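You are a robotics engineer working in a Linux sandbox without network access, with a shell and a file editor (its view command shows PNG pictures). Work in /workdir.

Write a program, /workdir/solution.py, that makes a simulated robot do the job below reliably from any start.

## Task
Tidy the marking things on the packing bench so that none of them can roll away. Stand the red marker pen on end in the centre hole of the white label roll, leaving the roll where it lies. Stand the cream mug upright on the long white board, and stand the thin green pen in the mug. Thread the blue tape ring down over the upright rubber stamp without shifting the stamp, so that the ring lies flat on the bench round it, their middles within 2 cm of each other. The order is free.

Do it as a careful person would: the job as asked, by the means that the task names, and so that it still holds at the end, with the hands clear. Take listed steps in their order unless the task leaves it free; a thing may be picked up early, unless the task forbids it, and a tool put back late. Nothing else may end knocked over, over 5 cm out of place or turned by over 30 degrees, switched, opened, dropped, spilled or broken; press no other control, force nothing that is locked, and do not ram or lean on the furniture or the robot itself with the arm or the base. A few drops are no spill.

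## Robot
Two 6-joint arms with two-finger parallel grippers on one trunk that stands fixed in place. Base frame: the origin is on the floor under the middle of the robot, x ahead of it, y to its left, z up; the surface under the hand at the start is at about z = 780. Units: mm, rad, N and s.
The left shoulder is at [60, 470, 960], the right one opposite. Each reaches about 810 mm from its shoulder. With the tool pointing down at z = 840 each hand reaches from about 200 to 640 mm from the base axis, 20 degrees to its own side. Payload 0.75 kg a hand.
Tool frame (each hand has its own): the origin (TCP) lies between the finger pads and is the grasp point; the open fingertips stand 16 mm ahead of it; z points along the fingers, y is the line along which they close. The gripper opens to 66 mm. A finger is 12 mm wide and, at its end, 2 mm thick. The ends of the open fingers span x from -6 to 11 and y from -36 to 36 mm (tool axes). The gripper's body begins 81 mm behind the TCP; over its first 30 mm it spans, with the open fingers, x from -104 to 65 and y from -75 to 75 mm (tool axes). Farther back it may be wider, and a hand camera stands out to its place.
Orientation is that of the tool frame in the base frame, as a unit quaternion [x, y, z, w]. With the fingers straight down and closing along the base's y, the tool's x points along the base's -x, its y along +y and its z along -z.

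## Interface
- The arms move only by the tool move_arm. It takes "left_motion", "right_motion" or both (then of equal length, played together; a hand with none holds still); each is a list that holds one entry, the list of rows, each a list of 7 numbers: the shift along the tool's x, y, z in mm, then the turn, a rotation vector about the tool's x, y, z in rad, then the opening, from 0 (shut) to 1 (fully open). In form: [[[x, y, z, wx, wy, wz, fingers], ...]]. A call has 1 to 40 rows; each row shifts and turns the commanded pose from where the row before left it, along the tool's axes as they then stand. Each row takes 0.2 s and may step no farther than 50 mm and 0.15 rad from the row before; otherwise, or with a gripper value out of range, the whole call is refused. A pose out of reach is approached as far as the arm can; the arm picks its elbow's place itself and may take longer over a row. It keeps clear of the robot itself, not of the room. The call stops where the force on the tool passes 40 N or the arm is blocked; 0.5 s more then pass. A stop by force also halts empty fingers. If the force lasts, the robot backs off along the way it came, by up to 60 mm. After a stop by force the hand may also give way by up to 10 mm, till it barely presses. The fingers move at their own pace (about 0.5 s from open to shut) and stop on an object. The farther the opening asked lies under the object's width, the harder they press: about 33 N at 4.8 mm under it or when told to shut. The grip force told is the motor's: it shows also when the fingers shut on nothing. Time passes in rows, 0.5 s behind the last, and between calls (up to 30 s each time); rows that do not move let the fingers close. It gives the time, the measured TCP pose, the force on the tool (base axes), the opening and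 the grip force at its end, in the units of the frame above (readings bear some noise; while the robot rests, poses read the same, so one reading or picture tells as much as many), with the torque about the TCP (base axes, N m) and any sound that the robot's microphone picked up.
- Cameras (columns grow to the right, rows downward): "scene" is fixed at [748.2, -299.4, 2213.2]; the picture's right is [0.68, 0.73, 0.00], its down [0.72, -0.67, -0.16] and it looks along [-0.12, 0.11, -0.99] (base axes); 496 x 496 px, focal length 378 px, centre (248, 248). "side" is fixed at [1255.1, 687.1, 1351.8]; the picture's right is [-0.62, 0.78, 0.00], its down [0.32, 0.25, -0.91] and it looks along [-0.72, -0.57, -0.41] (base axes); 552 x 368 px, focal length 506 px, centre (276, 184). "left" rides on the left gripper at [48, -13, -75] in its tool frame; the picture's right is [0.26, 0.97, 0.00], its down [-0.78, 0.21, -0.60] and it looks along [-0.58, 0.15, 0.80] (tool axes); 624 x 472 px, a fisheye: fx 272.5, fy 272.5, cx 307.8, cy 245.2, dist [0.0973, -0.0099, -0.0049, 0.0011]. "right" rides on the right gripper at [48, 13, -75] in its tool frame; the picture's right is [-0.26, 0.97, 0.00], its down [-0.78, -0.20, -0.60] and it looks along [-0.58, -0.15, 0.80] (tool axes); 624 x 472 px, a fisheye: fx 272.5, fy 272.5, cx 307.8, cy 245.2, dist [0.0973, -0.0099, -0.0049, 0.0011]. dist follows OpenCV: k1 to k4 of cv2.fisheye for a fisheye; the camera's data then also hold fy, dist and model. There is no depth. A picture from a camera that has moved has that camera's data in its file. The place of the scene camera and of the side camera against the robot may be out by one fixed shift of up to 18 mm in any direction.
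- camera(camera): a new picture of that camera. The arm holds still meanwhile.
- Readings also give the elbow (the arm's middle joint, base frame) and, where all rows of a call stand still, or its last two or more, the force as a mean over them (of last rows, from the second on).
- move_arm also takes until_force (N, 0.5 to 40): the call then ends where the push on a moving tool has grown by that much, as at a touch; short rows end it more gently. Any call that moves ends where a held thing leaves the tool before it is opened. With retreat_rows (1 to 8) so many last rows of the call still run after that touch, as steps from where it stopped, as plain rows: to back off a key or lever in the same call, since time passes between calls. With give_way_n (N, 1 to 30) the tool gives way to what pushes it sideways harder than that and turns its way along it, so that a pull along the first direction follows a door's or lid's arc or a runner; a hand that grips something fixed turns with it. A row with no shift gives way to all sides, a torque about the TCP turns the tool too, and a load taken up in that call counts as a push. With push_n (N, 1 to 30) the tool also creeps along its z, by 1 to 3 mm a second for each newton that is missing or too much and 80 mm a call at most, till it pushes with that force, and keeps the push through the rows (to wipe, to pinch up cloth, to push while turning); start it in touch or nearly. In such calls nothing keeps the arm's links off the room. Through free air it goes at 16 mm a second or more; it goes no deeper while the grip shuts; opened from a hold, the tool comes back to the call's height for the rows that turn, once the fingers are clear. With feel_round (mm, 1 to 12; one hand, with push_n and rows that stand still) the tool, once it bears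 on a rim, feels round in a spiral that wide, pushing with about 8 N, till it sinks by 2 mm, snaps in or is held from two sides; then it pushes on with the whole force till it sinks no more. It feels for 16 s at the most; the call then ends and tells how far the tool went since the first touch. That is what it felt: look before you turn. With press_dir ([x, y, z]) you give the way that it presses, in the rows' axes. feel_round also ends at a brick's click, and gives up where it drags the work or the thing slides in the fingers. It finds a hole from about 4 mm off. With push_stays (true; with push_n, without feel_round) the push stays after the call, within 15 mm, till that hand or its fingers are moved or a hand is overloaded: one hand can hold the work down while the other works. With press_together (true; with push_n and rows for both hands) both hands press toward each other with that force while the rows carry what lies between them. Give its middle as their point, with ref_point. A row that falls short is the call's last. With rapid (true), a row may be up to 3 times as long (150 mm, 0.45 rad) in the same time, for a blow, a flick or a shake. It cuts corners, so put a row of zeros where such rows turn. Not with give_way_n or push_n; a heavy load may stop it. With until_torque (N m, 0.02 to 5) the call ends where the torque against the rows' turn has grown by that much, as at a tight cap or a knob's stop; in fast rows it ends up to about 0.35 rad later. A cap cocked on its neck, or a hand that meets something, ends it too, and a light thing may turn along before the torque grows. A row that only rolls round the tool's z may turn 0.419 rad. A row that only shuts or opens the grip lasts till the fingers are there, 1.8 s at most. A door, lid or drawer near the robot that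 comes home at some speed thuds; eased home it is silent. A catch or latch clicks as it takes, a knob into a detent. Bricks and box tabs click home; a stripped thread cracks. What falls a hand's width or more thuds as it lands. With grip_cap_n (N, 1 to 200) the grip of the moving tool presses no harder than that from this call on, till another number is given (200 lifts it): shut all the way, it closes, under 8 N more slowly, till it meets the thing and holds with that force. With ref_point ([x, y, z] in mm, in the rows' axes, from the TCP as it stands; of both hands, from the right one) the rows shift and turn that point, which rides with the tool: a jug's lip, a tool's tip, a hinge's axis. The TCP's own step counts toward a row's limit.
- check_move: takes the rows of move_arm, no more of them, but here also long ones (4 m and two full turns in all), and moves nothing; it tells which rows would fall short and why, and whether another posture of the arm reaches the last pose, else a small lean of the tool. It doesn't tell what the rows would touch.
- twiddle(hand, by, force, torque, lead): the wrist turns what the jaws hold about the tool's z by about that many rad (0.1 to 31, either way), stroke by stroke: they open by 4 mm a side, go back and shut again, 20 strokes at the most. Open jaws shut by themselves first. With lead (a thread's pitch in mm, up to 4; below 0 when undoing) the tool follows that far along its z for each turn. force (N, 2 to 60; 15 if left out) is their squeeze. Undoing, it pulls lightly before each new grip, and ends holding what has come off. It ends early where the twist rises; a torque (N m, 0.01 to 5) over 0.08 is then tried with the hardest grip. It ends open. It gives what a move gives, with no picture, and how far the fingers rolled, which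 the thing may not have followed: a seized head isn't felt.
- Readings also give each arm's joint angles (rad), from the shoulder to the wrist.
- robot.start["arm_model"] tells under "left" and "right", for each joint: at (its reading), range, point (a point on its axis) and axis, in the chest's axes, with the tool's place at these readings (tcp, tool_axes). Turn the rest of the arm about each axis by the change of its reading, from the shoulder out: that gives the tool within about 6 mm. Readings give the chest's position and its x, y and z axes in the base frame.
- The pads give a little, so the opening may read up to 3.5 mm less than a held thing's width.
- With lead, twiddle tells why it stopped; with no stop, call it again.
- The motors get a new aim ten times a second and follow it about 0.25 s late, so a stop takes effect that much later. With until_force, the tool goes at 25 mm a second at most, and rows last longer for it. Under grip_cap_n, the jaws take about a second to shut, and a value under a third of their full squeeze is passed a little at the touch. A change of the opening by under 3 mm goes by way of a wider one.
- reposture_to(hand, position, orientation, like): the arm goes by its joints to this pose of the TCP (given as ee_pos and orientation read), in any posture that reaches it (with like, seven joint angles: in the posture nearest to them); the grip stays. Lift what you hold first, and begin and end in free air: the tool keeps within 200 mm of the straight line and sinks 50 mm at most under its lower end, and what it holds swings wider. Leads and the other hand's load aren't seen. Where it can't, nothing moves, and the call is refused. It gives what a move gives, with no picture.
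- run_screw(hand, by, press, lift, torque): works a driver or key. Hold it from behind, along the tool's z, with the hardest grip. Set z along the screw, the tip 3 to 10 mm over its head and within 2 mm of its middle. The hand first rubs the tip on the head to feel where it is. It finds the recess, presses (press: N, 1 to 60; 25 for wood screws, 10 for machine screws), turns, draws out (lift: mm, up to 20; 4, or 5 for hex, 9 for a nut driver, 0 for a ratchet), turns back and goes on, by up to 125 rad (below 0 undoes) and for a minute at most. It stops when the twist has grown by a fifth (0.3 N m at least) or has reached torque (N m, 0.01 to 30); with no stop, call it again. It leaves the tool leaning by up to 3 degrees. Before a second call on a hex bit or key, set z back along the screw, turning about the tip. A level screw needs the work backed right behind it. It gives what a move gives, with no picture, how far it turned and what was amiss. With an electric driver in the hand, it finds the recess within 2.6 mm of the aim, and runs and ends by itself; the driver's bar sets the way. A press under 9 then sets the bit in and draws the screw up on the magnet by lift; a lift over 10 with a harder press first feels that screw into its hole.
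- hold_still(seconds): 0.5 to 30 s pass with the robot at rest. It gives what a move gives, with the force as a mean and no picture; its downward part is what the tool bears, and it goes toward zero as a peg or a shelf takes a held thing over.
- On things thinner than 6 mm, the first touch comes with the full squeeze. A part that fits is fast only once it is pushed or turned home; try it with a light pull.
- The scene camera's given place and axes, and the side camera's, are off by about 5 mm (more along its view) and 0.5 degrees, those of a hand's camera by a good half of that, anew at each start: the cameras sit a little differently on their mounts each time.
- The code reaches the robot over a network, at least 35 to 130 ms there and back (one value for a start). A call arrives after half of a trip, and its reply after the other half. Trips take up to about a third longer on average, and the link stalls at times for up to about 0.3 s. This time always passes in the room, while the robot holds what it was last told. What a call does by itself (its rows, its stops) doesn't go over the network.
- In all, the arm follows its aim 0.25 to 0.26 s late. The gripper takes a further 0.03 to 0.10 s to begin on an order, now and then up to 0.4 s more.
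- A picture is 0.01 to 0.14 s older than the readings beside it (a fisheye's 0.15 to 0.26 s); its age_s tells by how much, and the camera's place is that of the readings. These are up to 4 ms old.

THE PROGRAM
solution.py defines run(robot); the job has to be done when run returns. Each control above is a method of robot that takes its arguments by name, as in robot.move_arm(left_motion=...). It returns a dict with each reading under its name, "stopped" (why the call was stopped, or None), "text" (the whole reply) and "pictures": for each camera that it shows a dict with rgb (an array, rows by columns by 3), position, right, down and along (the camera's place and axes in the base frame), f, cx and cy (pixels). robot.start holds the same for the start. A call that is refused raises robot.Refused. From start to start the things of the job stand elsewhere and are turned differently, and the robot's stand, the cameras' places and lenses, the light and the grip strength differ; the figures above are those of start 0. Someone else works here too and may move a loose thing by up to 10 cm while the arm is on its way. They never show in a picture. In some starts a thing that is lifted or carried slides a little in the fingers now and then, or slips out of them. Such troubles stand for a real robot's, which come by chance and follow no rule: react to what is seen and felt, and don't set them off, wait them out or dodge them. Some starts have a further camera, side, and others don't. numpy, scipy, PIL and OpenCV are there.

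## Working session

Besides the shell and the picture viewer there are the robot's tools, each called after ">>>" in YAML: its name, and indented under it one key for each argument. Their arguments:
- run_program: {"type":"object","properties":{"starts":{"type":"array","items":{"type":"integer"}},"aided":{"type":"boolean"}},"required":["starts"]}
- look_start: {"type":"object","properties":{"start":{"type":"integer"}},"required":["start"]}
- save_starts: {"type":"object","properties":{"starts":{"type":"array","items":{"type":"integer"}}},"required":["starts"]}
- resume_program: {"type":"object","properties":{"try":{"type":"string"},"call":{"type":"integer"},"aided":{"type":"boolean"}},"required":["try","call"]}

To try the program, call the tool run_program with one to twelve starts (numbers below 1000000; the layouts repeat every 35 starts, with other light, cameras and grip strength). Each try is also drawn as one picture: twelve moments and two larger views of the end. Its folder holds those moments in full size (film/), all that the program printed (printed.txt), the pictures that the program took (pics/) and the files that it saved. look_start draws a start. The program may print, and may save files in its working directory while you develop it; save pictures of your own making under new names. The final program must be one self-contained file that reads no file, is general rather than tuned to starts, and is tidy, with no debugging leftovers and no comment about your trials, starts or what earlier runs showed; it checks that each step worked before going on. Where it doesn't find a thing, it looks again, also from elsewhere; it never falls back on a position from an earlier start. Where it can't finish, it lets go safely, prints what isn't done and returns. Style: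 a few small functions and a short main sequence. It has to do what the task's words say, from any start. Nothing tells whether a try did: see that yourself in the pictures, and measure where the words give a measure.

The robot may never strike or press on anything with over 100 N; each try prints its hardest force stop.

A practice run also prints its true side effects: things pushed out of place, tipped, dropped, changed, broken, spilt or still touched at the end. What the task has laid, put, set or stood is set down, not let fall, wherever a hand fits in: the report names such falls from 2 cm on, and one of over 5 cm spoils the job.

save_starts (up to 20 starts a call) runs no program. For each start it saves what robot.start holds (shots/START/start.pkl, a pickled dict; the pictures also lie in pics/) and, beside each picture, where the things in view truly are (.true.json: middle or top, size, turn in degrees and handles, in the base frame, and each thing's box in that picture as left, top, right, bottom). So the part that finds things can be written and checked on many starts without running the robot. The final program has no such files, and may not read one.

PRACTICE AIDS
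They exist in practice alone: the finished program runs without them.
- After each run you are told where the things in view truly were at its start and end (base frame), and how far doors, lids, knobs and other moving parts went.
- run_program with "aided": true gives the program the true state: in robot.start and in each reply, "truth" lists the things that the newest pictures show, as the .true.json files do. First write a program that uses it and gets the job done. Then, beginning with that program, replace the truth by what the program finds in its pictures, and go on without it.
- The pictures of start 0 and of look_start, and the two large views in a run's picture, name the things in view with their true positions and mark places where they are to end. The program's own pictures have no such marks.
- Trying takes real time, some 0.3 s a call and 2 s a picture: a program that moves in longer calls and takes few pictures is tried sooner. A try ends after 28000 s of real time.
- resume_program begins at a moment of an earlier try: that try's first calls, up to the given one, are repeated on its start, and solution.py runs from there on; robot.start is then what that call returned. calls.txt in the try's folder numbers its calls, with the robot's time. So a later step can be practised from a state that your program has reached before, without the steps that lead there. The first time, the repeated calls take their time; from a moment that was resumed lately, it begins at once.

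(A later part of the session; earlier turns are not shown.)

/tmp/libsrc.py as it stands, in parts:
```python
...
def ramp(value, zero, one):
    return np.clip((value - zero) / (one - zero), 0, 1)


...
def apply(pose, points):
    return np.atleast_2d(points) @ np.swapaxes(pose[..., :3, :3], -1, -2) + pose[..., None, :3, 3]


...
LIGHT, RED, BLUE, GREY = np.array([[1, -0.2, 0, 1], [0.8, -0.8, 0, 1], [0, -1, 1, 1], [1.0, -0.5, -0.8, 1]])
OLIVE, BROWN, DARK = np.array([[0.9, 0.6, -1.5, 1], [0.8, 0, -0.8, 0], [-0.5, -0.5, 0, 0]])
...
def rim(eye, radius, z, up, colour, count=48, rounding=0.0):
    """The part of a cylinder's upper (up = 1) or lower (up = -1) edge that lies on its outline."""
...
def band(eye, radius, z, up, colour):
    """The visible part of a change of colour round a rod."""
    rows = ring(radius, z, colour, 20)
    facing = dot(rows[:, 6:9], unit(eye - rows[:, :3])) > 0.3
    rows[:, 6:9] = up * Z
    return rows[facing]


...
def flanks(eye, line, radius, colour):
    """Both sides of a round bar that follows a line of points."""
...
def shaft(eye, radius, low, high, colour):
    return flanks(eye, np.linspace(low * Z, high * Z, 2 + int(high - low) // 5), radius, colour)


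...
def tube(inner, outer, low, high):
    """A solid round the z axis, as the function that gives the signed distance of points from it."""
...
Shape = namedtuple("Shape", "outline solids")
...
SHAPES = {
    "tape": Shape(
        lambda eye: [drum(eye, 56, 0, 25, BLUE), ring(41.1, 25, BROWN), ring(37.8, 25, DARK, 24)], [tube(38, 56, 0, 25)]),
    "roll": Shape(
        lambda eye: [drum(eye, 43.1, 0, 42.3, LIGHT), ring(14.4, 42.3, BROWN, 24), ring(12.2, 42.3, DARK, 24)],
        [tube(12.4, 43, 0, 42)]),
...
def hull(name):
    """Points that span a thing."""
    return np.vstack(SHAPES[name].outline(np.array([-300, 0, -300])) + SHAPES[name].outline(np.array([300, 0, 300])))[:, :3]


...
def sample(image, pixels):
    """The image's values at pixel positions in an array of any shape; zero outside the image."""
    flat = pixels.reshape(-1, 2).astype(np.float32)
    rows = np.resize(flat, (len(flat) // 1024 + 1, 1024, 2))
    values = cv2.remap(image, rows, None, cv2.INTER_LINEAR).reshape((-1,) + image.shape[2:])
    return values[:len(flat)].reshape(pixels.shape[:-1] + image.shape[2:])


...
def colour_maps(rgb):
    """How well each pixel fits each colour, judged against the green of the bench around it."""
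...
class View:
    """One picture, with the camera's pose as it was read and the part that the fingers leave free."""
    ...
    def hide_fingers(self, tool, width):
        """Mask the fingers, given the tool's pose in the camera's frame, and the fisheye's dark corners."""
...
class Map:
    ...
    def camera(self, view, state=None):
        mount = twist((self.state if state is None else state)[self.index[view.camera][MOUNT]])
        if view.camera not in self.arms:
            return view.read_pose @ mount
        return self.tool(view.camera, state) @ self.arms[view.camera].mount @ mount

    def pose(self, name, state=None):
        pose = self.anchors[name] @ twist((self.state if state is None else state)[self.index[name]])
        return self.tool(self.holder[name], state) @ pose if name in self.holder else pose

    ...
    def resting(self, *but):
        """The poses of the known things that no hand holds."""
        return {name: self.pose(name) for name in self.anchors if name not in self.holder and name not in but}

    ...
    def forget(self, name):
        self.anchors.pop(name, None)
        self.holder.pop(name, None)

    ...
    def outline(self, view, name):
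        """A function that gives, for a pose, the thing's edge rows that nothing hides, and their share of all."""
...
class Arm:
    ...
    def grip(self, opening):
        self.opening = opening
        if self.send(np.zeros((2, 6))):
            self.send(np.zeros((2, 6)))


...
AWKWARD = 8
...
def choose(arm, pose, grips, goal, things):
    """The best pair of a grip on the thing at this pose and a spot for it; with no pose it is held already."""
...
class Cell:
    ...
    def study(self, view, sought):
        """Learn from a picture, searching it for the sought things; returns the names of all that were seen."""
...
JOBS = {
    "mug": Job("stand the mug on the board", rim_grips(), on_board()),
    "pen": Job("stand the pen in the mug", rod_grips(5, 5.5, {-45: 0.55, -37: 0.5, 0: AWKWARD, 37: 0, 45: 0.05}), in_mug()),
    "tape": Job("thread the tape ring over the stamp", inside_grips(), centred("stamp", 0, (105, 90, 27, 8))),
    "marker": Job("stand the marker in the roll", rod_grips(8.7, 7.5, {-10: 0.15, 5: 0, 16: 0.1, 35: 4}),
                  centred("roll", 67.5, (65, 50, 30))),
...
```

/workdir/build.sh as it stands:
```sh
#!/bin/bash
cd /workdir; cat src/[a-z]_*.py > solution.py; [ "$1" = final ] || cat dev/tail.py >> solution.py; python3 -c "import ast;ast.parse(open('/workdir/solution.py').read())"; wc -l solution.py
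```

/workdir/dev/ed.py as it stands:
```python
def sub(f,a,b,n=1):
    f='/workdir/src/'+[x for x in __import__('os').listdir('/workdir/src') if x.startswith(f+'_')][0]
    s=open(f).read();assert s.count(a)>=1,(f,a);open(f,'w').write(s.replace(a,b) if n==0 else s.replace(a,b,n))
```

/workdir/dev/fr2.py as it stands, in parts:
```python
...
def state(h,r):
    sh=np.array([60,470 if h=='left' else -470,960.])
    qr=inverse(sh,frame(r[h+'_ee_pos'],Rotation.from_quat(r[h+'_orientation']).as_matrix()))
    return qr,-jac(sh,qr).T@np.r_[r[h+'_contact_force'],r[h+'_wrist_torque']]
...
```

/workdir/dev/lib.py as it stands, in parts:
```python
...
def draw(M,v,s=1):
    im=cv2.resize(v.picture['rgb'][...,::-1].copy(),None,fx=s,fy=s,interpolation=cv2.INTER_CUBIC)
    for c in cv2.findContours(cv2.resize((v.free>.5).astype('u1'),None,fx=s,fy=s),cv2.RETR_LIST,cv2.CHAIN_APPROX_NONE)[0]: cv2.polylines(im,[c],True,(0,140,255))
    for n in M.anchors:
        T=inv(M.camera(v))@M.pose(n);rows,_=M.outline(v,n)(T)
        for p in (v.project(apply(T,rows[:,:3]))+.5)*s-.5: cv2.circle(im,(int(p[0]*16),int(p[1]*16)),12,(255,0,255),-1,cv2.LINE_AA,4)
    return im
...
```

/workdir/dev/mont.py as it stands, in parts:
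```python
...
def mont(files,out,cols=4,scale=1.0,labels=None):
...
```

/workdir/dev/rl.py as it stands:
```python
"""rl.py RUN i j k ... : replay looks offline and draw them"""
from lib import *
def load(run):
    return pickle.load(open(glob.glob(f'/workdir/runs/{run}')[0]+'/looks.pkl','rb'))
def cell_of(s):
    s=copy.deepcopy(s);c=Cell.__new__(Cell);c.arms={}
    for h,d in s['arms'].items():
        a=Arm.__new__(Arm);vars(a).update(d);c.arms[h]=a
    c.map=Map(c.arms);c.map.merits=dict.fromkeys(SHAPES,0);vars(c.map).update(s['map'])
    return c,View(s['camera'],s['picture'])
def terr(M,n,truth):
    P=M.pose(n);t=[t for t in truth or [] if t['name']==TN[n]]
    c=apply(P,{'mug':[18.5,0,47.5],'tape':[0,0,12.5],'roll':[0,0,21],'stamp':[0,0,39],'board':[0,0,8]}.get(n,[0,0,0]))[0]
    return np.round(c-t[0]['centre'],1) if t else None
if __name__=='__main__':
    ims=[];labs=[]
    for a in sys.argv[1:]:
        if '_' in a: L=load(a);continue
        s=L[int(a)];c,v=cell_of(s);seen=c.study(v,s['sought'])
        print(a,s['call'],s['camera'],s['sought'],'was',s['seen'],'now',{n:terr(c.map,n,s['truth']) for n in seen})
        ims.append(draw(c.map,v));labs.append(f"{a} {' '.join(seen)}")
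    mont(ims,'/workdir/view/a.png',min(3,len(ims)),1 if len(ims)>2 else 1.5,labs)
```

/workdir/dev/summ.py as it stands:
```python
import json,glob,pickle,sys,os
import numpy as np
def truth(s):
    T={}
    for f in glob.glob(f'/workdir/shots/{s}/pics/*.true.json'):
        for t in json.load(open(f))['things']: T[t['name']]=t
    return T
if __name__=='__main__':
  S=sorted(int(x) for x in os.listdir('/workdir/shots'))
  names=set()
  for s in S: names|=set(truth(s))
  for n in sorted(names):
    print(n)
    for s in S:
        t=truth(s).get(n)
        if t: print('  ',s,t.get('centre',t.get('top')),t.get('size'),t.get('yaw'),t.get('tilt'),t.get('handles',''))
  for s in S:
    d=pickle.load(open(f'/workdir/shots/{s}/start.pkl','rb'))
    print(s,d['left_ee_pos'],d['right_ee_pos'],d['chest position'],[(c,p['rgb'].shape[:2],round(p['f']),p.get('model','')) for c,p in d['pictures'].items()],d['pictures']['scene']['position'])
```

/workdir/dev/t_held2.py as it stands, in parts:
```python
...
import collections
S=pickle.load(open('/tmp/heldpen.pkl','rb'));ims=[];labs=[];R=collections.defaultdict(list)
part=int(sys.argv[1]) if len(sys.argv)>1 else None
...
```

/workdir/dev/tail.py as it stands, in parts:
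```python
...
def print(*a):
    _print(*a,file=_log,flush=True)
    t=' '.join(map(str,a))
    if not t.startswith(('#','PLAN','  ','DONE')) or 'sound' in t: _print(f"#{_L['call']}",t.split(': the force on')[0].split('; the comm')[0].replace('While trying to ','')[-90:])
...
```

View /workdir/view/a.png

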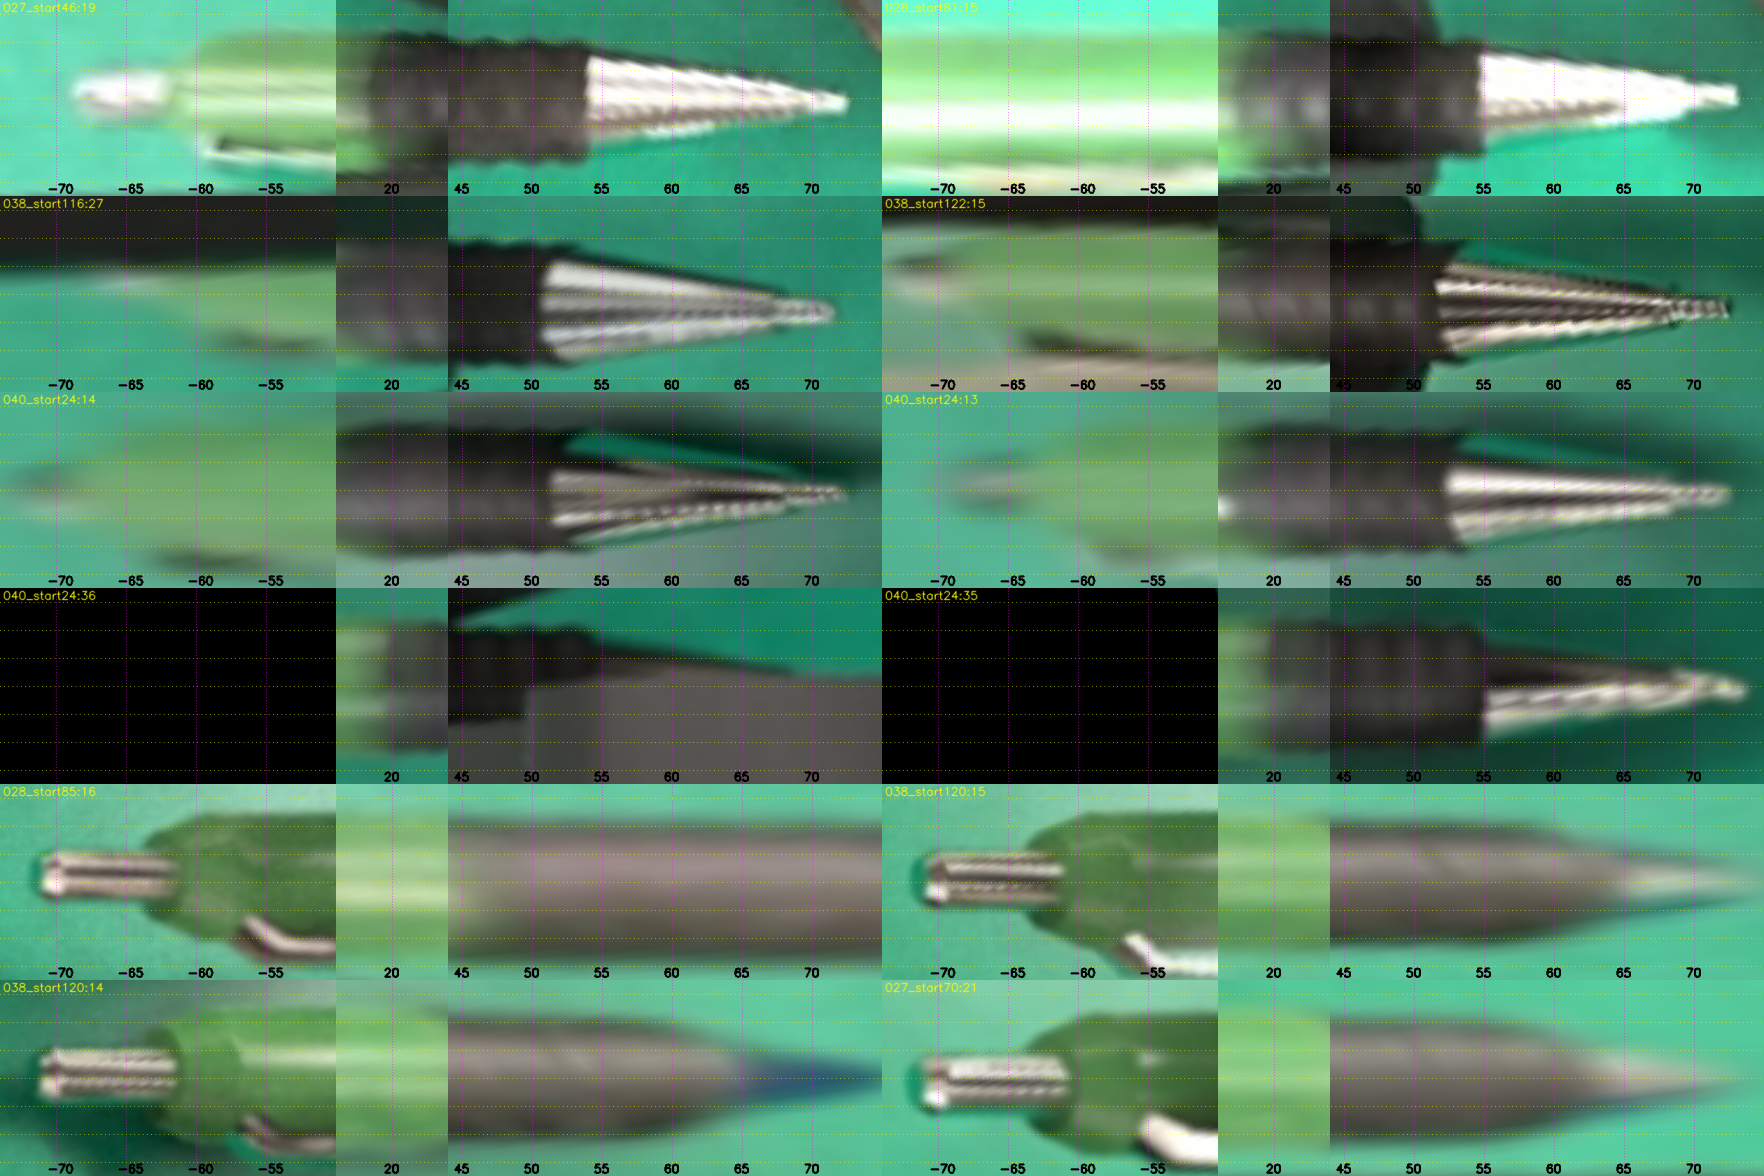

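```bash
cd /workdir/dev; ls; cat par.sh; cat > /tmp/e.py <<'E'
from ed import sub
sub('b','''def dome(eye''','''def spike(eye, radii, low, high):
    """Both sides of a thin metal end, which show only from close by."""
    rows = flanks(eye, np.linspace(low * Z, high * Z, 8), np.linspace(*radii, 8)[:, None], GREY)
    rows[:, 3:6] += rows[:, 6:9] * np.diff(radii) / (high - low)
    return rows[norm(eye - rows[:, :3], axis=1) < 105]


def dome(eye''')
sub('b','''        lambda eye: [shaft(eye, 4.9, -57, 17, OLIVE), shaft(eye, 1.8, -68, -64, GREY), rim(eye, 1.6, -70.3, -1, GREY, 8),
                     band(eye, 4.8, 20, -1, DARK), shaft(eye, 4.6, 23, 48, GREY), shaft(eye, 3.0, 57, 58, GREY)],
        [tube(0, 5.5, -71, 71)]),''','''        lambda eye: [shaft(eye, 4.9, -57, 17, OLIVE), spike(eye, (1.7, 1.7), -69, -64), rim(eye, 1.6, -70.3, -1, GREY, 8),
                     band(eye, 4.8, 20, -1, DARK), shaft(eye, 4.5, 23, 52, GREY), spike(eye, (3.0, 0.8), 56, 71)],
        [tube(0, 5.5, -59, 53), tube(0, 2, -71, 72)]),''')
E
PYTHONPATH=. python3 /tmp/e.py; python3 t_held2.py 0 > /tmp/h0.txt & python3 t_held2.py 1 > /tmp/h1.txt; wait; cat /tmp/h0.txt /tmp/h1.txt | sort -s -k1,1 > /tmp/held_new.txt
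python3 - <<'E'
import collections
def rd(f):
    R=collections.defaultdict(str);K={}
    for l in open(f): k=l.split()[0];R[k]+=l.split('|')[1].rstrip();K.setdefault(k,' '.join(l.split()[1:5]))
    return R,K
(o,K),(n,_)=rd('/tmp/held_old.txt'),rd('/tmp/held_new.txt')
for k in o:
    if K[k][0]=='-' or o[k].count('+')!=n[k].count('+') or '[' in o[k]+n[k]: print(k,K[k],'|',o[k],' =>',n[k])
print([(sum(v.count('+') for v in x.values()),sum(v.count('[') for v in x.values())) for x in(o,n)])
E
```

```text
dbg.py
dims.py
drop.py
ed.py
errm.py
fing.py
fing2.py
fit_003_start0.pkl
fit_003_start35.pkl
fr.py
fr2.py
fr3.py
fr4.py
kin.py
lib.py
log.py
mkdrop.sh
mkrec.sh
mkres.sh
mont.py
par.sh
pen.py
ra.py
res.py
rl.py
rq.py
sag.py
shape.py
summ.py
sysid.py
t_app.py
t_cover.py
t_crop.py
t_diag.py
t_far.py
t_held.py
t_held2.py
t_heldstat.py
t_hyp.py
t_inmug.py
t_mask.py
t_merit.py
t_mugq.py
t_mugslide.py
t_onb_collect.py
t_plan.py
t_prep.py
t_rect.py
t_refind.py
t_seq.py
t_start.py
t_why.py
tail.py
views.pkl
vis0.py
#!/bin/bash
# par.sh "cmd" items... : split over two processes
c="$1";shift;n=$#;h=$(( (n+1)/2 ))
timeout 570 $c "${@:1:$h}" > /tmp/p1.txt 2>&1 &
timeout 570 $c "${@:$((h+1))}" > /tmp/p2.txt 2>&1; wait; cat /tmp/p1.txt /tmp/p2.txt
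022/15 -32 22 -1.0 0.3 |  +92 s0.52 +88 +85 s0.48 +88 s0.51 +87 s0.51  =>  +95 s0.68 +91 +87 s0.65 +93 s0.68 +80 s0.68
022/16 36 29 -0.9 -0.4 |  +84[6mm 0.08] s0.70 +86 +84 s0.61 +74 +79 s0.21  =>  +85[6mm 0.08] s0.79 +88 +86 s0.71 +76 +80 s0.26
022/35 -32 22 -1.0 0.3 |  +94 s0.48 +93 +90[6mm 0.01] s0.56 +88 +96 s0.56  =>  +96 s0.65 +85 +91 s0.72 +89 +89 s0.72
022/38 -35 40 -0.8 0.6 |  +89 s0.43 +95 +94[12mm 0.20] s0.50 +84 +97 s0.50  =>  +89 s0.59 +90 +97[13mm 0.21] s0.64 +85 +95 s0.65
022/39 -33 22 -1.0 0.3 |  +95 s0.50 +97 +97 s0.62 +83 +93 s0.62  =>  +81 s0.67 +95 +93 s0.77 +81 +90 s0.78
022/40 40 20 1.0 0.2 |  +79 s0.58 +76 +77[3mm 0.08] s0.58 +95 -0  =>  +80 s0.72 +79 +79[4mm 0.07] s0.72 +95 -0
024/41 37 26 0.9 0.3 |  +92[6mm 0.02] s0.71 +83 +79[6mm 0.01] s0.65 +93 -0 s0.14  =>  +86[6mm 0.06] s0.81 +84 +84 s0.79 +93 +92 s0.22
024/42 -41 24 -1.0 0.3 |  +92 s0.62 +90 +93[8mm 0.10] s0.52 +88 +90 s0.42  =>  +94 s0.79 +98 +92[6mm 0.07] s0.69 +93 +88 s0.60
024/44 47 22 -1.0 -0.2 |  +100[7mm 0.05] s0.58 +82 +77 s0.50 +78 -0 s0.03  =>  +100[7mm 0.04] s0.65 +84 +81 s0.58 +83 -0 s0.03
024/45 -32 21 -1.0 0.3 |  +85 s0.52 +95 +95 s0.62 +93 +97 s0.59  =>  +77 s0.68 +97 +93 s0.78 +87 +88 s0.75
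024/46 -33 3 1.0 0.3 |  +100 s0.38 +100 +100 s0.38 +100 s0.38 +92[5mm 0.08] s0.70 +76 +77[33mm 0.01] s0.61 +95 -0 s0.12  =>  +100 s0.64 +100 +96 s0.64 +98 s0.64 +95[3mm 0.11] s0.86 +84 +80[6mm 0.11] s0.80 +93 +100 s0.38
024/47 -33 26 -0.9 0.3 |  -0 s0.13 +100 s0.38 +100 +100 +88 +98  =>  +88[4mm 0.07] s0.34 +98 s0.56 +98 +95 +93[9mm 0.08] +91[12mm 0.13]
024/48 36 26 0.9 0.4 |  +82 s0.67 +78 +82 s0.64 +94 -0  =>  +83 s0.84 +84 +77[3mm 0.11] s0.81 +97 +97
024/49 39 21 -1.0 -0.3 |  +94 s0.56 +78 +85[1mm 0.08] s0.56 +83 +97 s0.27  =>  +94 s0.62 +82 +81[2mm 0.09] s0.64 +83 +94 s0.28
026/44 47 22 -1.0 -0.2 |  +94[5mm 0.03] s0.52 +83 +83[21mm 0.13] s0.48 +83 -0 s0.00  =>  +98[5mm 0.02] s0.61 +84 +82[9mm 0.05] s0.59 +83 -0 s0.19
026/50 -33 22 -1.0 0.3 |  +94 s0.45 -25 -81 s0.46 -49 -18 +93 s0.25 +92[3mm 0.09] +0[8mm 0.19] +100[5mm 0.15] +100[2mm 0.07]  =>  +96 s0.62 -17 +59[21mm 0.19] s0.63 +62[17mm 0.14] -26 +93 s0.43 +91 +92[5mm 0.14] +96[4mm 0.12] +96[6mm 0.06]
026/52 -41 21 1.0 -0.2 |  +95 s0.47 +96 +98 s0.38 +98 +85  =>  +99 s0.69 +92 +90 s0.61 +93 +88
026/53 39 23 -1.0 -0.3 |  +94 s0.52 +94 +91 s0.50 +83 -0  =>  +96 s0.62 +89 +94 s0.64 +90 +93
026/54 48 22 -1.0 -0.2 |  +97[4mm 0.04] s0.50 +91 +91 s0.50 +85 -0 s0.06  =>  +96[4mm 0.05] s0.60 +91 +92 s0.58 +84 -0 s0.10
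026/72 40 22 1.0 0.3 |  +84[5mm 0.01] s0.67 +82 +75[2mm 0.18] s0.64 +92 -0 s0.08  =>  +86[4mm 0.05] s0.81 +82 +83[0mm 0.15] s0.76 +93 -0 s0.16
027/46 -32 2 1.0 0.3 |  +100 s0.44 +96 +96 +100 +92[5mm 0.04] s0.68 +75 +81 +90 +89  =>  +98 s0.66 +100 +100 +100 +86[5mm 0.05] s0.83 +79 +88 +83 +94
027/49 39 19 -1.0 -0.3 |  +91 s0.53 +79 +86 +79 -0  =>  +92 s0.62 +78 +85 +79 +86
027/50 -32 21 -1.0 0.3 |  +90 s0.45 +33[13mm 0.34] +92 +96 +98 +90  =>  +94 s0.62 +30[12mm 0.34] +92 +95 +96 +96
027/70 -34 21 -1.0 0.3 |  +89 s0.61 +93 +90 +90 +88  =>  +88 s0.76 +92 +91 +83 +82
027/71 34 28 0.9 0.4 |  +93 s0.71 +86 +79 +93 -0  =>  +89 s0.89 +86 +83 +91 +87
027/73 -34 39 -0.8 0.6 |  +74[9mm 0.03] s0.50 +97 +93 +88 +92  =>  +53[7mm 0.19] s0.65 +94[5mm 0.04] +97 +93 +92
027/75 42 18 1.0 0.2 |  +74 s0.53 +75 +74 +85 -0  =>  +70 s0.64 +78 +76 +87 +84
028/70 -41 23 -1.0 0.3 |  +94 s0.45 +96 +98 +88 +85  =>  +95 s0.62 +84 +92 +91 +89
028/77 -40 25 -1.0 0.3 |  +90 s0.47 +98 +92 +94 +89  =>  +82 s0.64 +94 +90 +93 +87
028/80 -35 20 -1.0 0.3 |  +86 s0.48 +96 +99 +94 +94  =>  +75 s0.65 +92 +95 +83 +90
028/81 -40 0 1.0 0.3 |  +94[5mm 0.07] s0.38 +86 +92 +84 +95 s0.62 +86 +85 +96 -0  =>  +94 s0.62 +85 +93 +79 +83 s0.80 +91 +88 +97 +100
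028/82 -40 28 -0.9 0.3 |  +98 s0.78 +100 +99 +83 +98  =>  +98 s0.92 +98 +95 +74 +93
028/83 38 26 0.9 0.3 |  +86 s0.65 +75 +74 +92 -0  =>  +84 s0.79 +80 +78 +90 +93
028/85 -34 22 -1.0 0.3 |  +92[2mm 0.11] s0.81 +92 +98 +91 +88  =>  +96 s0.94 +91 +96 +89 +89
028/87 -42 21 1.0 -0.2 |  +85 s0.38 +91 +93 +93 +93  =>  +89 s0.57 +93 +95 +79 +94
029/111 38 25 0.9 0.3 |  +82[4mm 0.01] s0.68 +98 s0.65 +80 +83 +91 -0  =>  +80[4mm 0.04] s0.81 +96 s0.81 +87 +91 +87 +87
037/110 37 25 -0.9 -0.3 |  +87 s0.64 +77 +78 +81 -0  =>  +91 s0.76 +81 +83 +87 +94
038/114 47 20 -1.0 -0.2 |  +94 s0.52 +85 +88 +85 -0  =>  +96 s0.59 +89 +84 +88 +100
038/115 -32 22 -1.0 0.3 |  +90[5mm 0.02] s0.52 +84 s0.48 +85 +80 +83 -0  =>  +85[5mm 0.02] s0.68 +83 s0.55 +84 +78 +83 -0
038/116 38 2 -1.0 0.3 |  +93 s0.42 +93 +96 +96 +87 s0.36 +89 +93 +80 +90  =>  +93 s0.39 +91 +97 +95 +78[4mm 0.07] s0.56 +85 +85 +82 +84
038/117 -33 26 -0.9 0.3 |  +91 s0.48 +94 +96 +92 +94  =>  +92 s0.65 +80 +83 +96 +94
038/118 38 25 0.9 0.3 |  +95 s0.73 +83 +85 +95 -0  =>  +93 s0.86 +85 +87 +93 +100
038/120 -33 21 -1.0 0.3 |  +96 s0.52 +98 +96 +93 +96  =>  +97 s0.68 +91 +93 +90 +97
038/121 39 29 -0.9 -0.4 |  +81[10mm 0.13] s0.59 +92 s0.62 +79 +76 +82 +100  =>  +81[10mm 0.12] s0.51 +94[4mm 0.02] s0.73 +81 +81 +83 +97
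038/122 -40 19 1.0 -0.2 |  +75 s0.36 +98 +98 +91 +97  =>  +88 s0.57 +94 +93 +94 +89
038/123 37 22 -1.0 -0.3 |  +85 s0.50 +83 +84 +79 -0  =>  +89 s0.64 +88 +87 +79 +94
040/24 -32 25 0.9 -0.3 |  -0 s0.08 -0 -0 -0 -0 -0 -0 -0 -0 -0 -0 -0 -0 +92 s0.59 +78 +75 +81 -0  =>  +90 s0.31 +92 +88[4mm 0.09] +81 +77 +85 +81 +80[5mm 0.11] +81[5mm 0.10] +81[4mm 0.09] +83 +84 +80[10mm 0.04] +93 s0.65 +77 +79 +81 -0
[(306, 28), (336, 37)]
```

```bash
cd /workdir/dev; cat > t_held3.py <<'E'
"""t_held3.py : replay each grip of the pen in sequence; error of the pen's middle in the hand camera's frame"""
from rl import *
import collections
if os.environ.get('OLD'): SHAPES['pen']=Shape(lambda eye: [shaft(eye, 4.9, -57, 17, OLIVE), shaft(eye, 1.8, -68, -64, GREY), rim(eye, 1.6, -70.3, -1, GREY, 8),band(eye, 4.8, 20, -1, DARK), shaft(eye, 4.6, 23, 48, GREY), shaft(eye, 3.0, 57, 58, GREY)],[tube(0, 5.5, -71, 71)])
S=pickle.load(open('/tmp/heldpen.pkl','rb'));R=collections.defaultdict(list);last=None;E=[];ims=[];labs=[]
for s in S:
    r,i=s['id'].split(':');i=int(i);r=r.replace('_start','/')
    if sys.argv[1:] and r not in sys.argv[1:]: continue
    c,v=cell_of(s);M=c.map
    if last and last[0]==r and i-last[1]<=2 and np.allclose(last[2].anchors['pen'],M.anchors['pen']): M.state,M.covariance=last[2].state,last[2].covariance
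    else: R[r].append('|')
    seen=c.study(v,[]);last=(r,i,M)
    e=terr(M,'pen',s['truth']);o=[terr(M,n,s['truth']) for n in('roll','stamp','marker','board') if n in M.anchors];o=[x for x in o if x is not None]
    if e is not None and o: e=norm(e-np.mean(o,0));E.append(e) if 'pen' in seen else 0
    else: e=np.nan
    R[r].append(f"{'+' if 'pen' in seen else '-'}{e:.0f}/{norm(M.state[M.index['pen']][3:5]):.2f}".replace('/0.','/.').replace('nan','?'))
    if os.environ.get('V'): k=2;ims.append(draw(M,v,k)[70*k:400*k,250*k:400*k]);labs.append(s['id'])
for k,v in R.items(): print(k,*v)
print(len(E),np.percentile(E,[50,90,97,100]))
if ims: mont(ims[-18:],'/workdir/view/a.png',9,.72,labs[-18:])
E
R="026/50 024/47 027/50 027/73 022/38 040/24 024/42 024/46 026/44 026/72 038/116"; (OLD=1 python3 t_held3.py $R > /tmp/h0.txt &) ; python3 t_held3.py $R > /tmp/h1.txt; sleep 3; cat /tmp/h0.txt /tmp/h1.txt; V=1 python3 t_held3.py 026/50 024/47 >/dev/null
```

```text
022/38 | +2/.02 +4/.01 | +11/.20 +12/.22 | +5/.05
024/42 | +2/.02 +7/.02 | +12/.10 +12/.12 | +5/.02
024/46 | +5/.01 +5/.01 | +5/.00 | +5/.01 | +3/.08 +5/.09 | +34/.01 +33/.03 | -3/.02
024/47 | -26/.00 | +2/.02 +4/.02 +4/.02 +3/.02 +4/.02
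026/44 | +4/.03 +8/.02 | +29/.13 +30/.14 | -13/.03
026/50 | +1/.05 -26/.05 | -27/.00 -27/.00 -48/.00 | +3/.00 +4/.15 +5/.16 +5/.17 +5/.17
026/72 | +3/.02 +8/.01 | +7/.18 +5/.19 | -5/.02
027/50 | +1/.03 +10/.36 +9/.37 +10/.35 +10/.34 +11/.33
027/73 | +3/.03 +3/.04 +3/.06 +3/.07 +4/.07
038/116 | +5/.02 +5/.03 +5/.02 +4/.01 | +4/.01 +9/.01 +8/.01 +9/.01 +7/.01
040/24 | -4/.00 | -3/.00 -4/.00 -4/.00 -3/.00 -3/.00 -3/.00 -3/.00 -3/.00 -2/.00 -2/.00 -3/.00 -3/.00 | +3/.04 +9/.06 +9/.08 +5/.08 -4/.08
61 [ 4.92 11.53 30.59 33.54]
022/38 | +2/.02 +4/.02 | +12/.21 +12/.22 | +5/.03
024/42 | +1/.01 +6/.00 | +11/.07 +10/.09 | +5/.02
024/46 | +4/.01 +4/.02 | +4/.03 | +5/.02 | +2/.11 +4/.13 | +7/.11 +4/.12 | +3/.02
024/47 | +27/.07 | +2/.02 +4/.02 +4/.02 +3/.02 +3/.01
026/44 | +4/.02 +10/.05 | +22/.05 +21/.06 | -13/.03
026/50 | +2/.06 -26/.06 | +47/.19 +46/.18 -65/.18 | +2/.02 +3/.09 +4/.12 +4/.13 +4/.11
026/72 | +3/.05 +8/.04 | +7/.15 +5/.14 | -5/.02
027/50 | +1/.03 +10/.36 +9/.37 +10/.36 +10/.35 +11/.33
027/73 | +7/.19 +5/.17 +6/.18 +7/.15 +7/.14
038/116 | +6/.02 +5/.01 +5/.01 +4/.01 | +5/.08 +10/.07 +9/.06 +10/.05 +7/.03
040/24 | +4/.02 | +4/.06 +7/.09 +8/.12 +9/.14 +9/.15 +9/.16 +9/.17 +10/.17 +9/.17 -7/.17 +7/.17 +13/.18 | +3/.03 +8/.01 +7/.02 +5/.02 -6/.02
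77 [ 5.96 11.66 25.55 46.71]
```

View /workdir/view/a.png

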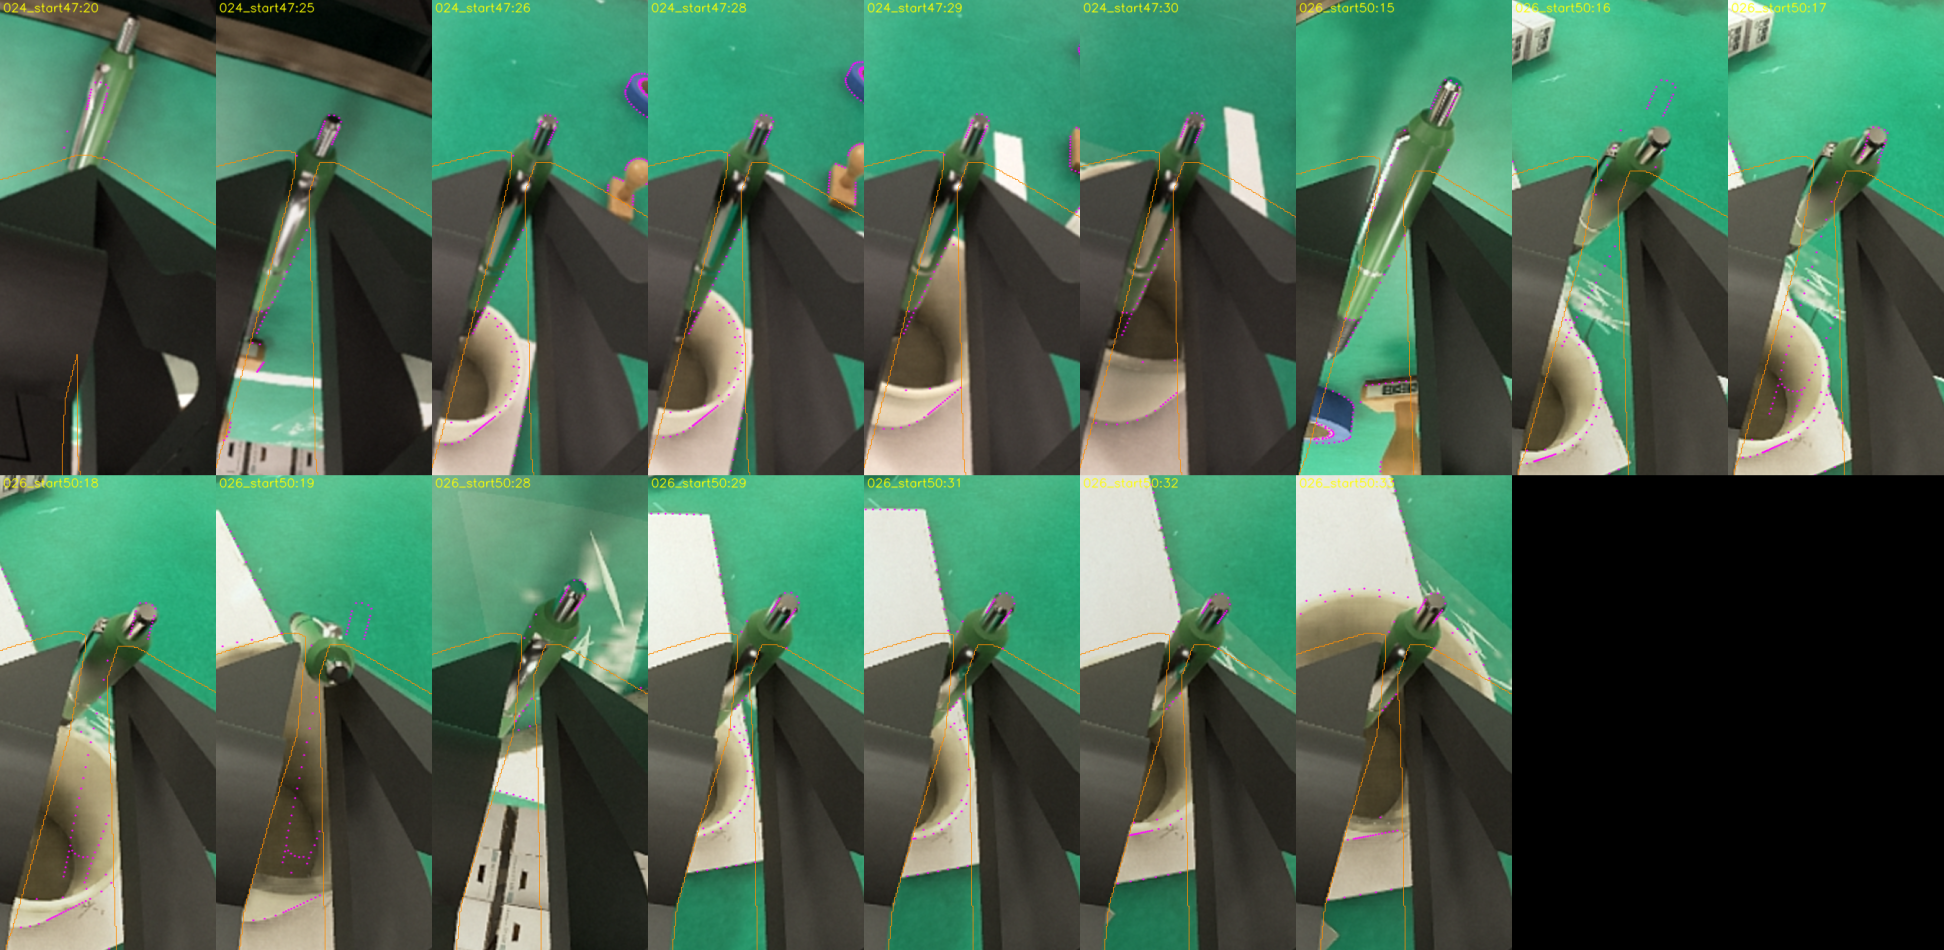

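```bash
cd /workdir/dev; cat > /tmp/e.py <<'E'
from ed import sub
sub('b','''def spike(eye, radii, low, high):
    """Both sides of a thin metal end, which show only from close by."""''','''def spike(eye, radii, low, high):
    """Both sides of a thin metal tip, which show only from close by."""''')
sub('b','''spike(eye, (1.7, 1.7), -69, -64), rim(eye, 1.6, -70.3, -1, GREY, 8),
                     band(eye, 4.8, 20, -1, DARK), shaft''','''rim(eye, 1.6, -70.3, -1, GREY, 8), band(eye, 4.8, 20, -1, DARK),
                     shaft''')
sub('b','[tube(0, 5.5, -59, 53), tube(0, 2, -71, 72)]','[tube(0, 5.5, -71, 53), tube(0, 2, 53, 72)]')
sub('a','from contextlib import suppress\n','from contextlib import suppress\nfrom functools import cached_property\n')
sub('c','''        self.colours = colour_maps(self.rgb)
''','')
sub('c','''    def project(self, points):''','''    @cached_property
    def colours(self):
        return colour_maps(self.rgb)

    def project(self, points):''')
sub('g','''    def load(self):''','''    def in_sight(self, hand, name, grips):
        """How much of a thing the fingers leave in view of the hand's camera with each of these grips."""
        view = View(hand, self.robot.start["pictures"][hand])
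        tool = inv(self.map.camera(view)) @ self.map.tool(hand)
        view.hide_fingers(tool, np.mean(grips.widths))
        return sample(view.free, view.project(apply(tool @ inv(grips.tools), hull(name)))).mean(axis=1)

    def load(self):''')
E
PYTHONPATH=. python3 /tmp/e.py
cat > t_sight.py <<'E'
from rl import *
import types
S=pickle.load(open('/tmp/heldpen.pkl','rb'));done=set()
for s in S:
    r=s['id'].split(':')[0];A=s['map']['anchors']['pen']
    if (r,A[0,3]>3) in done: continue
    done.add((r,A[0,3]>3));c,v=cell_of(s);c.robot=types.SimpleNamespace(start={'pictures':{v.camera:v.picture}});M=c.map
    p=c.in_sight(v.camera,'pen',JOBS['pen'].grips._replace(tools=inv(A)[None]))[0]
    al={n:c.in_sight(v.camera,n,JOBS[n].grips)[JOBS[n].grips.costs<3] for n in JOBS}
    v.hide_fingers(inv(M.camera(v))@M.tool(v.camera),c.arms[v.camera].width)
    if A[0,3]<3 or p<.5: print(r,v.camera[0],(inv(M.tool(v.camera))@M.camera(v))[:3,3].round(1),'w',c.arms[v.camera].width,f'pred {p:.2f} real {M.outline(v,"pen")(inv(M.camera(v))@M.pose("pen"))[1]:.2f}',*[f'{n}{np.percentile(a,[0,10,50])}' for n,a in al.items()])
E
python3 t_sight.py
```

```text
022_start15 l [ 44.6 -13.6 -70.6] w 10.8 pred 0.51 real 0.59 mug[0.44 0.56 0.71] pen[0.29 0.41 0.54] tape[0.67 0.69 0.72] marker[0.48 0.53 0.72]
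022_start35 l [ 43.7 -13.6 -72.7] w 10.9 pred 0.52 real 0.55 mug[0.42 0.54 0.69] pen[0.33 0.44 0.54] tape[0.66 0.69 0.71] marker[0.48 0.53 0.72]
022_start38 l [ 47.2 -13.2 -75.1] w 10.7 pred 0.39 real 0.46 mug[0.47 0.6  0.73] pen[0.41 0.45 0.59] tape[0.68 0.69 0.71] marker[0.49 0.57 0.74]
022_start39 l [ 51.2 -11.9 -79.1] w 11.2 pred 0.54 real 0.57 mug[0.51 0.64 0.77] pen[0.4  0.48 0.64] tape[0.68 0.69 0.71] marker[0.52 0.63 0.8 ]
024_start42 l [ 43.9 -11.8 -74.9] w 10.5 pred 0.53 real 0.73 mug[0.42 0.56 0.71] pen[0.41 0.47 0.58] tape[0.67 0.69 0.71] marker[0.48 0.57 0.79]
024_start45 l [ 47.5 -12.5 -77.3] w 11.0 pred 0.54 real 0.61 mug[0.47 0.6  0.74] pen[0.41 0.47 0.61] tape[0.68 0.69 0.71] marker[0.5  0.58 0.77]
024_start46 r [ 48.4  12.3 -78.9] w 8.4 pred 0.54 real 0.58 mug[0.47 0.61 0.74] pen[0.41 0.47 0.61] tape[0.67 0.69 0.71] marker[0.5  0.58 0.76]
024_start47 l [ 46.2 -13.7 -78.4] w 0.0 pred 0.56 real 0.15 mug[0.45 0.58 0.72] pen[0.4  0.45 0.58] tape[0.67 0.69 0.71] marker[0.49 0.58 0.74]
026_start50 l [ 45.7 -15.3 -74.9] w 11.5 pred 0.40 real 0.52 mug[0.43 0.56 0.7 ] pen[0.16 0.29 0.54] tape[0.68 0.69 0.71] marker[0.49 0.56 0.71]
026_start52 l [ 46.  -11.2 -74.8] w 8.1 pred 0.87 real 0.64 mug[0.45 0.57 0.73] pen[0.42 0.5  0.6 ] tape[0.68 0.69 0.71] marker[0.48 0.58 0.8 ]
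027_start46 r [ 48.3  12.4 -78.9] w 8.4 pred 0.57 real 0.61 mug[0.47 0.61 0.74] pen[0.41 0.47 0.61] tape[0.67 0.69 0.71] marker[0.5  0.58 0.76]
027_start50 l [ 45.7 -15.3 -74.8] w 11.3 pred 0.36 real 0.52 mug[0.43 0.56 0.7 ] pen[0.16 0.29 0.54] tape[0.68 0.69 0.71] marker[0.49 0.56 0.71]
027_start70 l [ 46.7 -12.4 -74.9] w 10.4 pred 0.59 real 0.70 mug[0.46 0.59 0.74] pen[0.41 0.48 0.61] tape[0.68 0.69 0.71] marker[0.49 0.57 0.76]
027_start73 l [ 49.3 -11.9 -77.2] w 11.5 pred 0.35 real 0.54 mug[0.5  0.62 0.75] pen[0.41 0.47 0.62] tape[0.68 0.7  0.71] marker[0.5  0.6  0.78]
028_start70 l [ 46.8 -12.4 -74.9] w 11.0 pred 0.51 real 0.52 mug[0.46 0.59 0.73] pen[0.41 0.47 0.6 ] tape[0.68 0.69 0.71] marker[0.49 0.57 0.76]
028_start77 l [ 47.4 -11.5 -72.2] w 11.0 pred 0.50 real 0.54 mug[0.49 0.62 0.75] pen[0.42 0.49 0.61] tape[0.68 0.7  0.72] marker[0.5  0.58 0.79]
028_start80 l [ 43.8 -12.9 -77.1] w 10.9 pred 0.52 real 0.55 mug[0.41 0.56 0.7 ] pen[0.42 0.47 0.56] tape[0.67 0.69 0.71] marker[0.48 0.55 0.74]
028_start81 r [ 49.   11.1 -77.9] w 8.1 pred 0.56 real 0.57 mug[0.49 0.61 0.75] pen[0.41 0.49 0.62] tape[0.67 0.69 0.71] marker[0.5  0.59 0.78]
028_start82 l [ 43.2 -11.1 -75.8] w 11.0 pred 0.59 real 0.91 mug[0.41 0.55 0.7 ] pen[0.44 0.48 0.58] tape[0.66 0.68 0.71] marker[0.48 0.56 0.78]
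028_start85 l [ 41.  -11.1 -65. ] w 11.1 pred 0.56 real 0.93 mug[0.41 0.54 0.71] pen[0.42 0.45 0.56] tape[0.64 0.66 0.7 ] marker[0.46 0.51 0.75]
028_start87 l [ 45.  -12.2 -74.2] w 8.1 pred 0.52 real 0.54 mug[0.44 0.56 0.72] pen[0.41 0.47 0.58] tape[0.68 0.69 0.71] marker[0.48 0.55 0.75]
038_start115 l [ 46.9 -12.3 -74.3] w 11.3 pred 0.55 real 0.59 mug[0.47 0.6  0.74] pen[0.41 0.47 0.61] tape[0.68 0.69 0.72] marker[0.49 0.58 0.78]
038_start116 l [ 47.4 -13.9 -77.6] w 8.6 pred 0.47 real 0.56 mug[0.46 0.6  0.73] pen[0.36 0.43 0.58] tape[0.67 0.69 0.71] marker[0.5  0.57 0.73]
038_start117 l [ 43.8 -14.2 -72.3] w 11.2 pred 0.46 real 0.55 mug[0.42 0.54 0.69] pen[0.24 0.39 0.53] tape[0.67 0.69 0.71] marker[0.48 0.53 0.71]
038_start120 l [ 43.2 -11.6 -73.9] w 11.2 pred 0.55 real 0.59 mug[0.42 0.55 0.7 ] pen[0.42 0.47 0.57] tape[0.66 0.68 0.71] marker[0.48 0.55 0.78]
038_start122 l [ 45.8 -12.4 -75.3] w 8.2 pred 0.52 real 0.54 mug[0.44 0.57 0.73] pen[0.42 0.48 0.59] tape[0.68 0.69 0.71] marker[0.5  0.56 0.76]
040_start24 l [ 44.8 -16.2 -77.8] w 8.4 pred 0.19 real 0.31 mug[0.42 0.53 0.68] pen[0.1  0.23 0.53] tape[0.67 0.69 0.71] marker[0.49 0.56 0.7 ]
```

```bash
cd /workdir/dev; cat > /tmp/e.py <<'E'
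from ed import sub
sub('h','''def best_plan(cell, name, pose, *goals):
    things = cell.map.resting(name)
    plans = [choose(arm, pose, JOBS[name].grips, goal, things) for goal in goals for arm in cell.arms.values()]
''','''def grips_of(cell, hand, name):
    """A hand's grips on a thing; if it has to stay in sight, those that would hide it are a last resort."""
    _, grips, goal = JOBS[name]
    return grips._replace(costs=grips.costs + goal.narrow * AWKWARD * ramp(cell.in_sight(hand, name, grips), 0.38, 0.3))


def best_plan(cell, name, pose, *goals):
    things = cell.map.resting(name)
    plans = [choose(arm, pose, grips_of(cell, hand, name), goal, things) for goal in goals for hand, arm in cell.arms.items()]
''')
E
PYTHONPATH=. python3 /tmp/e.py; cat t_prep.py t_start.py
cat > t_prep2.py <<'E'
"""plans for the pen with and without the cost of hiding it"""
from rl import *
import types
for r in sys.argv[1:]:
    s=[s for s in load(r) if s['sought']==['pen']][0];c,v=cell_of(s);c.study(v,s['sought']);L=load(r)
    pics={x['camera']:x['picture'] for x in L[:3]};c.robot=types.SimpleNamespace(start={'pictures':pics})
    o=[]
    for G in (lambda c,h,n:JOBS[n].grips,grips_of):
        p=min((choose(a,c.map.pose('pen'),G(c,h,'pen'),JOBS['pen'].goal,c.map.resting('pen')) for h,a in c.arms.items()),key=lambda p:p.cost)
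        o.append('none' if p.grip is None else f"{p.hand} {p.cost:.2f} {inv(p.grip)[[0,2],3].round()} sight {c.in_sight(p.hand,'pen',JOBS['pen'].grips._replace(tools=p.grip[None]))[0]:.2f}")
    t=time.process_time();grips_of(c,'left','pen');print(r,*o,f'{time.process_time()-t:.3f}s',sep=' | ')
E
python3 t_prep2.py 040_start24 027_start50 038_start117 027_start73 038_start116 022_start15
```

```text
from t_plan import *
for s in map(int,sys.argv[2:]):
    P=tposes(truth(s));R=FakeRobot(s);c=Cell.__new__(Cell);c.arms={h:Arm(R,h) for h in('left','right')};c.map=Map(c.arms)
    if 'stamp' not in P: P['stamp']=frame([450,0,780])@turn(Z,np.pi/2)
    for n in P: c.map.assume(n,P[n],LET_GO)
    c.inspect=lambda n,*a:{n}
    for n in sys.argv[1].split(','):
      for k in range(3):
        t=time.time();p=prepare(c,n);c.map.assume(n,c.map.resting().get(p.goal.target,frame())@p.spot,LET_GO)
        print(s,n,p.hand[0],p.goal.target,round(p.cost,1),f'{time.time()-t:.1f}s',flush=True)
        if p.goal.target: break
    if s==9: t=time.time();stopover(c,'mug');print('mug stopover',time.time()-t)
from lib import *
from summ import truth
ims=[];_s=Cell.study
def st(c,v,so):
    t=time.time();got=_s(c,v,so)
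    print(s,v.camera,' '.join(('' if n in got else '~')+err(c.map,n,T) for n in SHAPES),round(time.time()-t,1));ims.append(draw(c.map,v))
Cell.study=st
for s in map(int,sys.argv[1:]):
    T=truth(s);Cell(FakeRobot(s))
mont(ims[:9],'/workdir/view/a.png',3)
040_start24 | left 3.16 [-33.  24.] sight 0.24 | right 3.51 [48. 14.] sight 0.51 | 0.020s
027_start50 | left 2.00 [-34.  20.] sight 0.38 | left 2.01 [40. 17.] sight 0.63 | 0.009s
038_start117 | left 4.02 [-33.  24.] sight 0.42 | left 4.02 [-33.  24.] sight 0.42 | 0.014s
027_start73 | left 3.42 [-36.  38.] sight 0.45 | left 3.42 [-36.  38.] sight 0.45 | 0.013s
038_start116 | none | none | 0.011s
022_start15 | left 2.00 [-34.  20.] sight 0.47 | left 2.00 [-34.  20.] sight 0.47 | 0.010s
```

```bash
cd /workdir/dev; cat > t_penfind.py <<'E'
"""first looks: is the pen found, with the former and the present outline"""
from rl import *
NEW=SHAPES['pen'];OLD=Shape(lambda eye: [shaft(eye, 4.9, -57, 17, OLIVE), shaft(eye, 1.8, -68, -64, GREY), rim(eye, 1.6, -70.3, -1, GREY, 8),band(eye, 4.8, 20, -1, DARK), shaft(eye, 4.6, 23, 48, GREY), shaft(eye, 3.0, 57, 58, GREY)],[tube(0, 5.5, -71, 71)])
N=np.zeros((2,3),int)
for r in sys.argv[1:]:
    for i,s in enumerate(load(r)):
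        if 'pen' not in s['sought']: continue
        o=[]
        for k,sh in enumerate((OLD,NEW)):
            SHAPES['pen']=sh;c,v=cell_of(s);c.map.forget('pen');ok='pen' in c.study(v,['pen']);e=terr(c.map,'pen',s['truth']) if ok else None
            o.append(0 if not ok else 1 if e is not None and norm(e)<45 else 2);N[k,o[-1]]+=1
        if o[0]!=o[1] or 2 in o: print(r,i,s['camera'],o)
print('missed, right, wrong',N.tolist())
E
./par.sh "python3 t_penfind.py" $(cd ../runs; ls -d 028_* 038_*)
```

```text
missed, right, wrong [[3, 48, 0], [3, 48, 0]]
038_start118 0 scene [1, 0]
missed, right, wrong [[8, 45, 0], [9, 44, 0]]
```

```bash
cd /workdir; ./build.sh
```

```text
1402 solution.py
```

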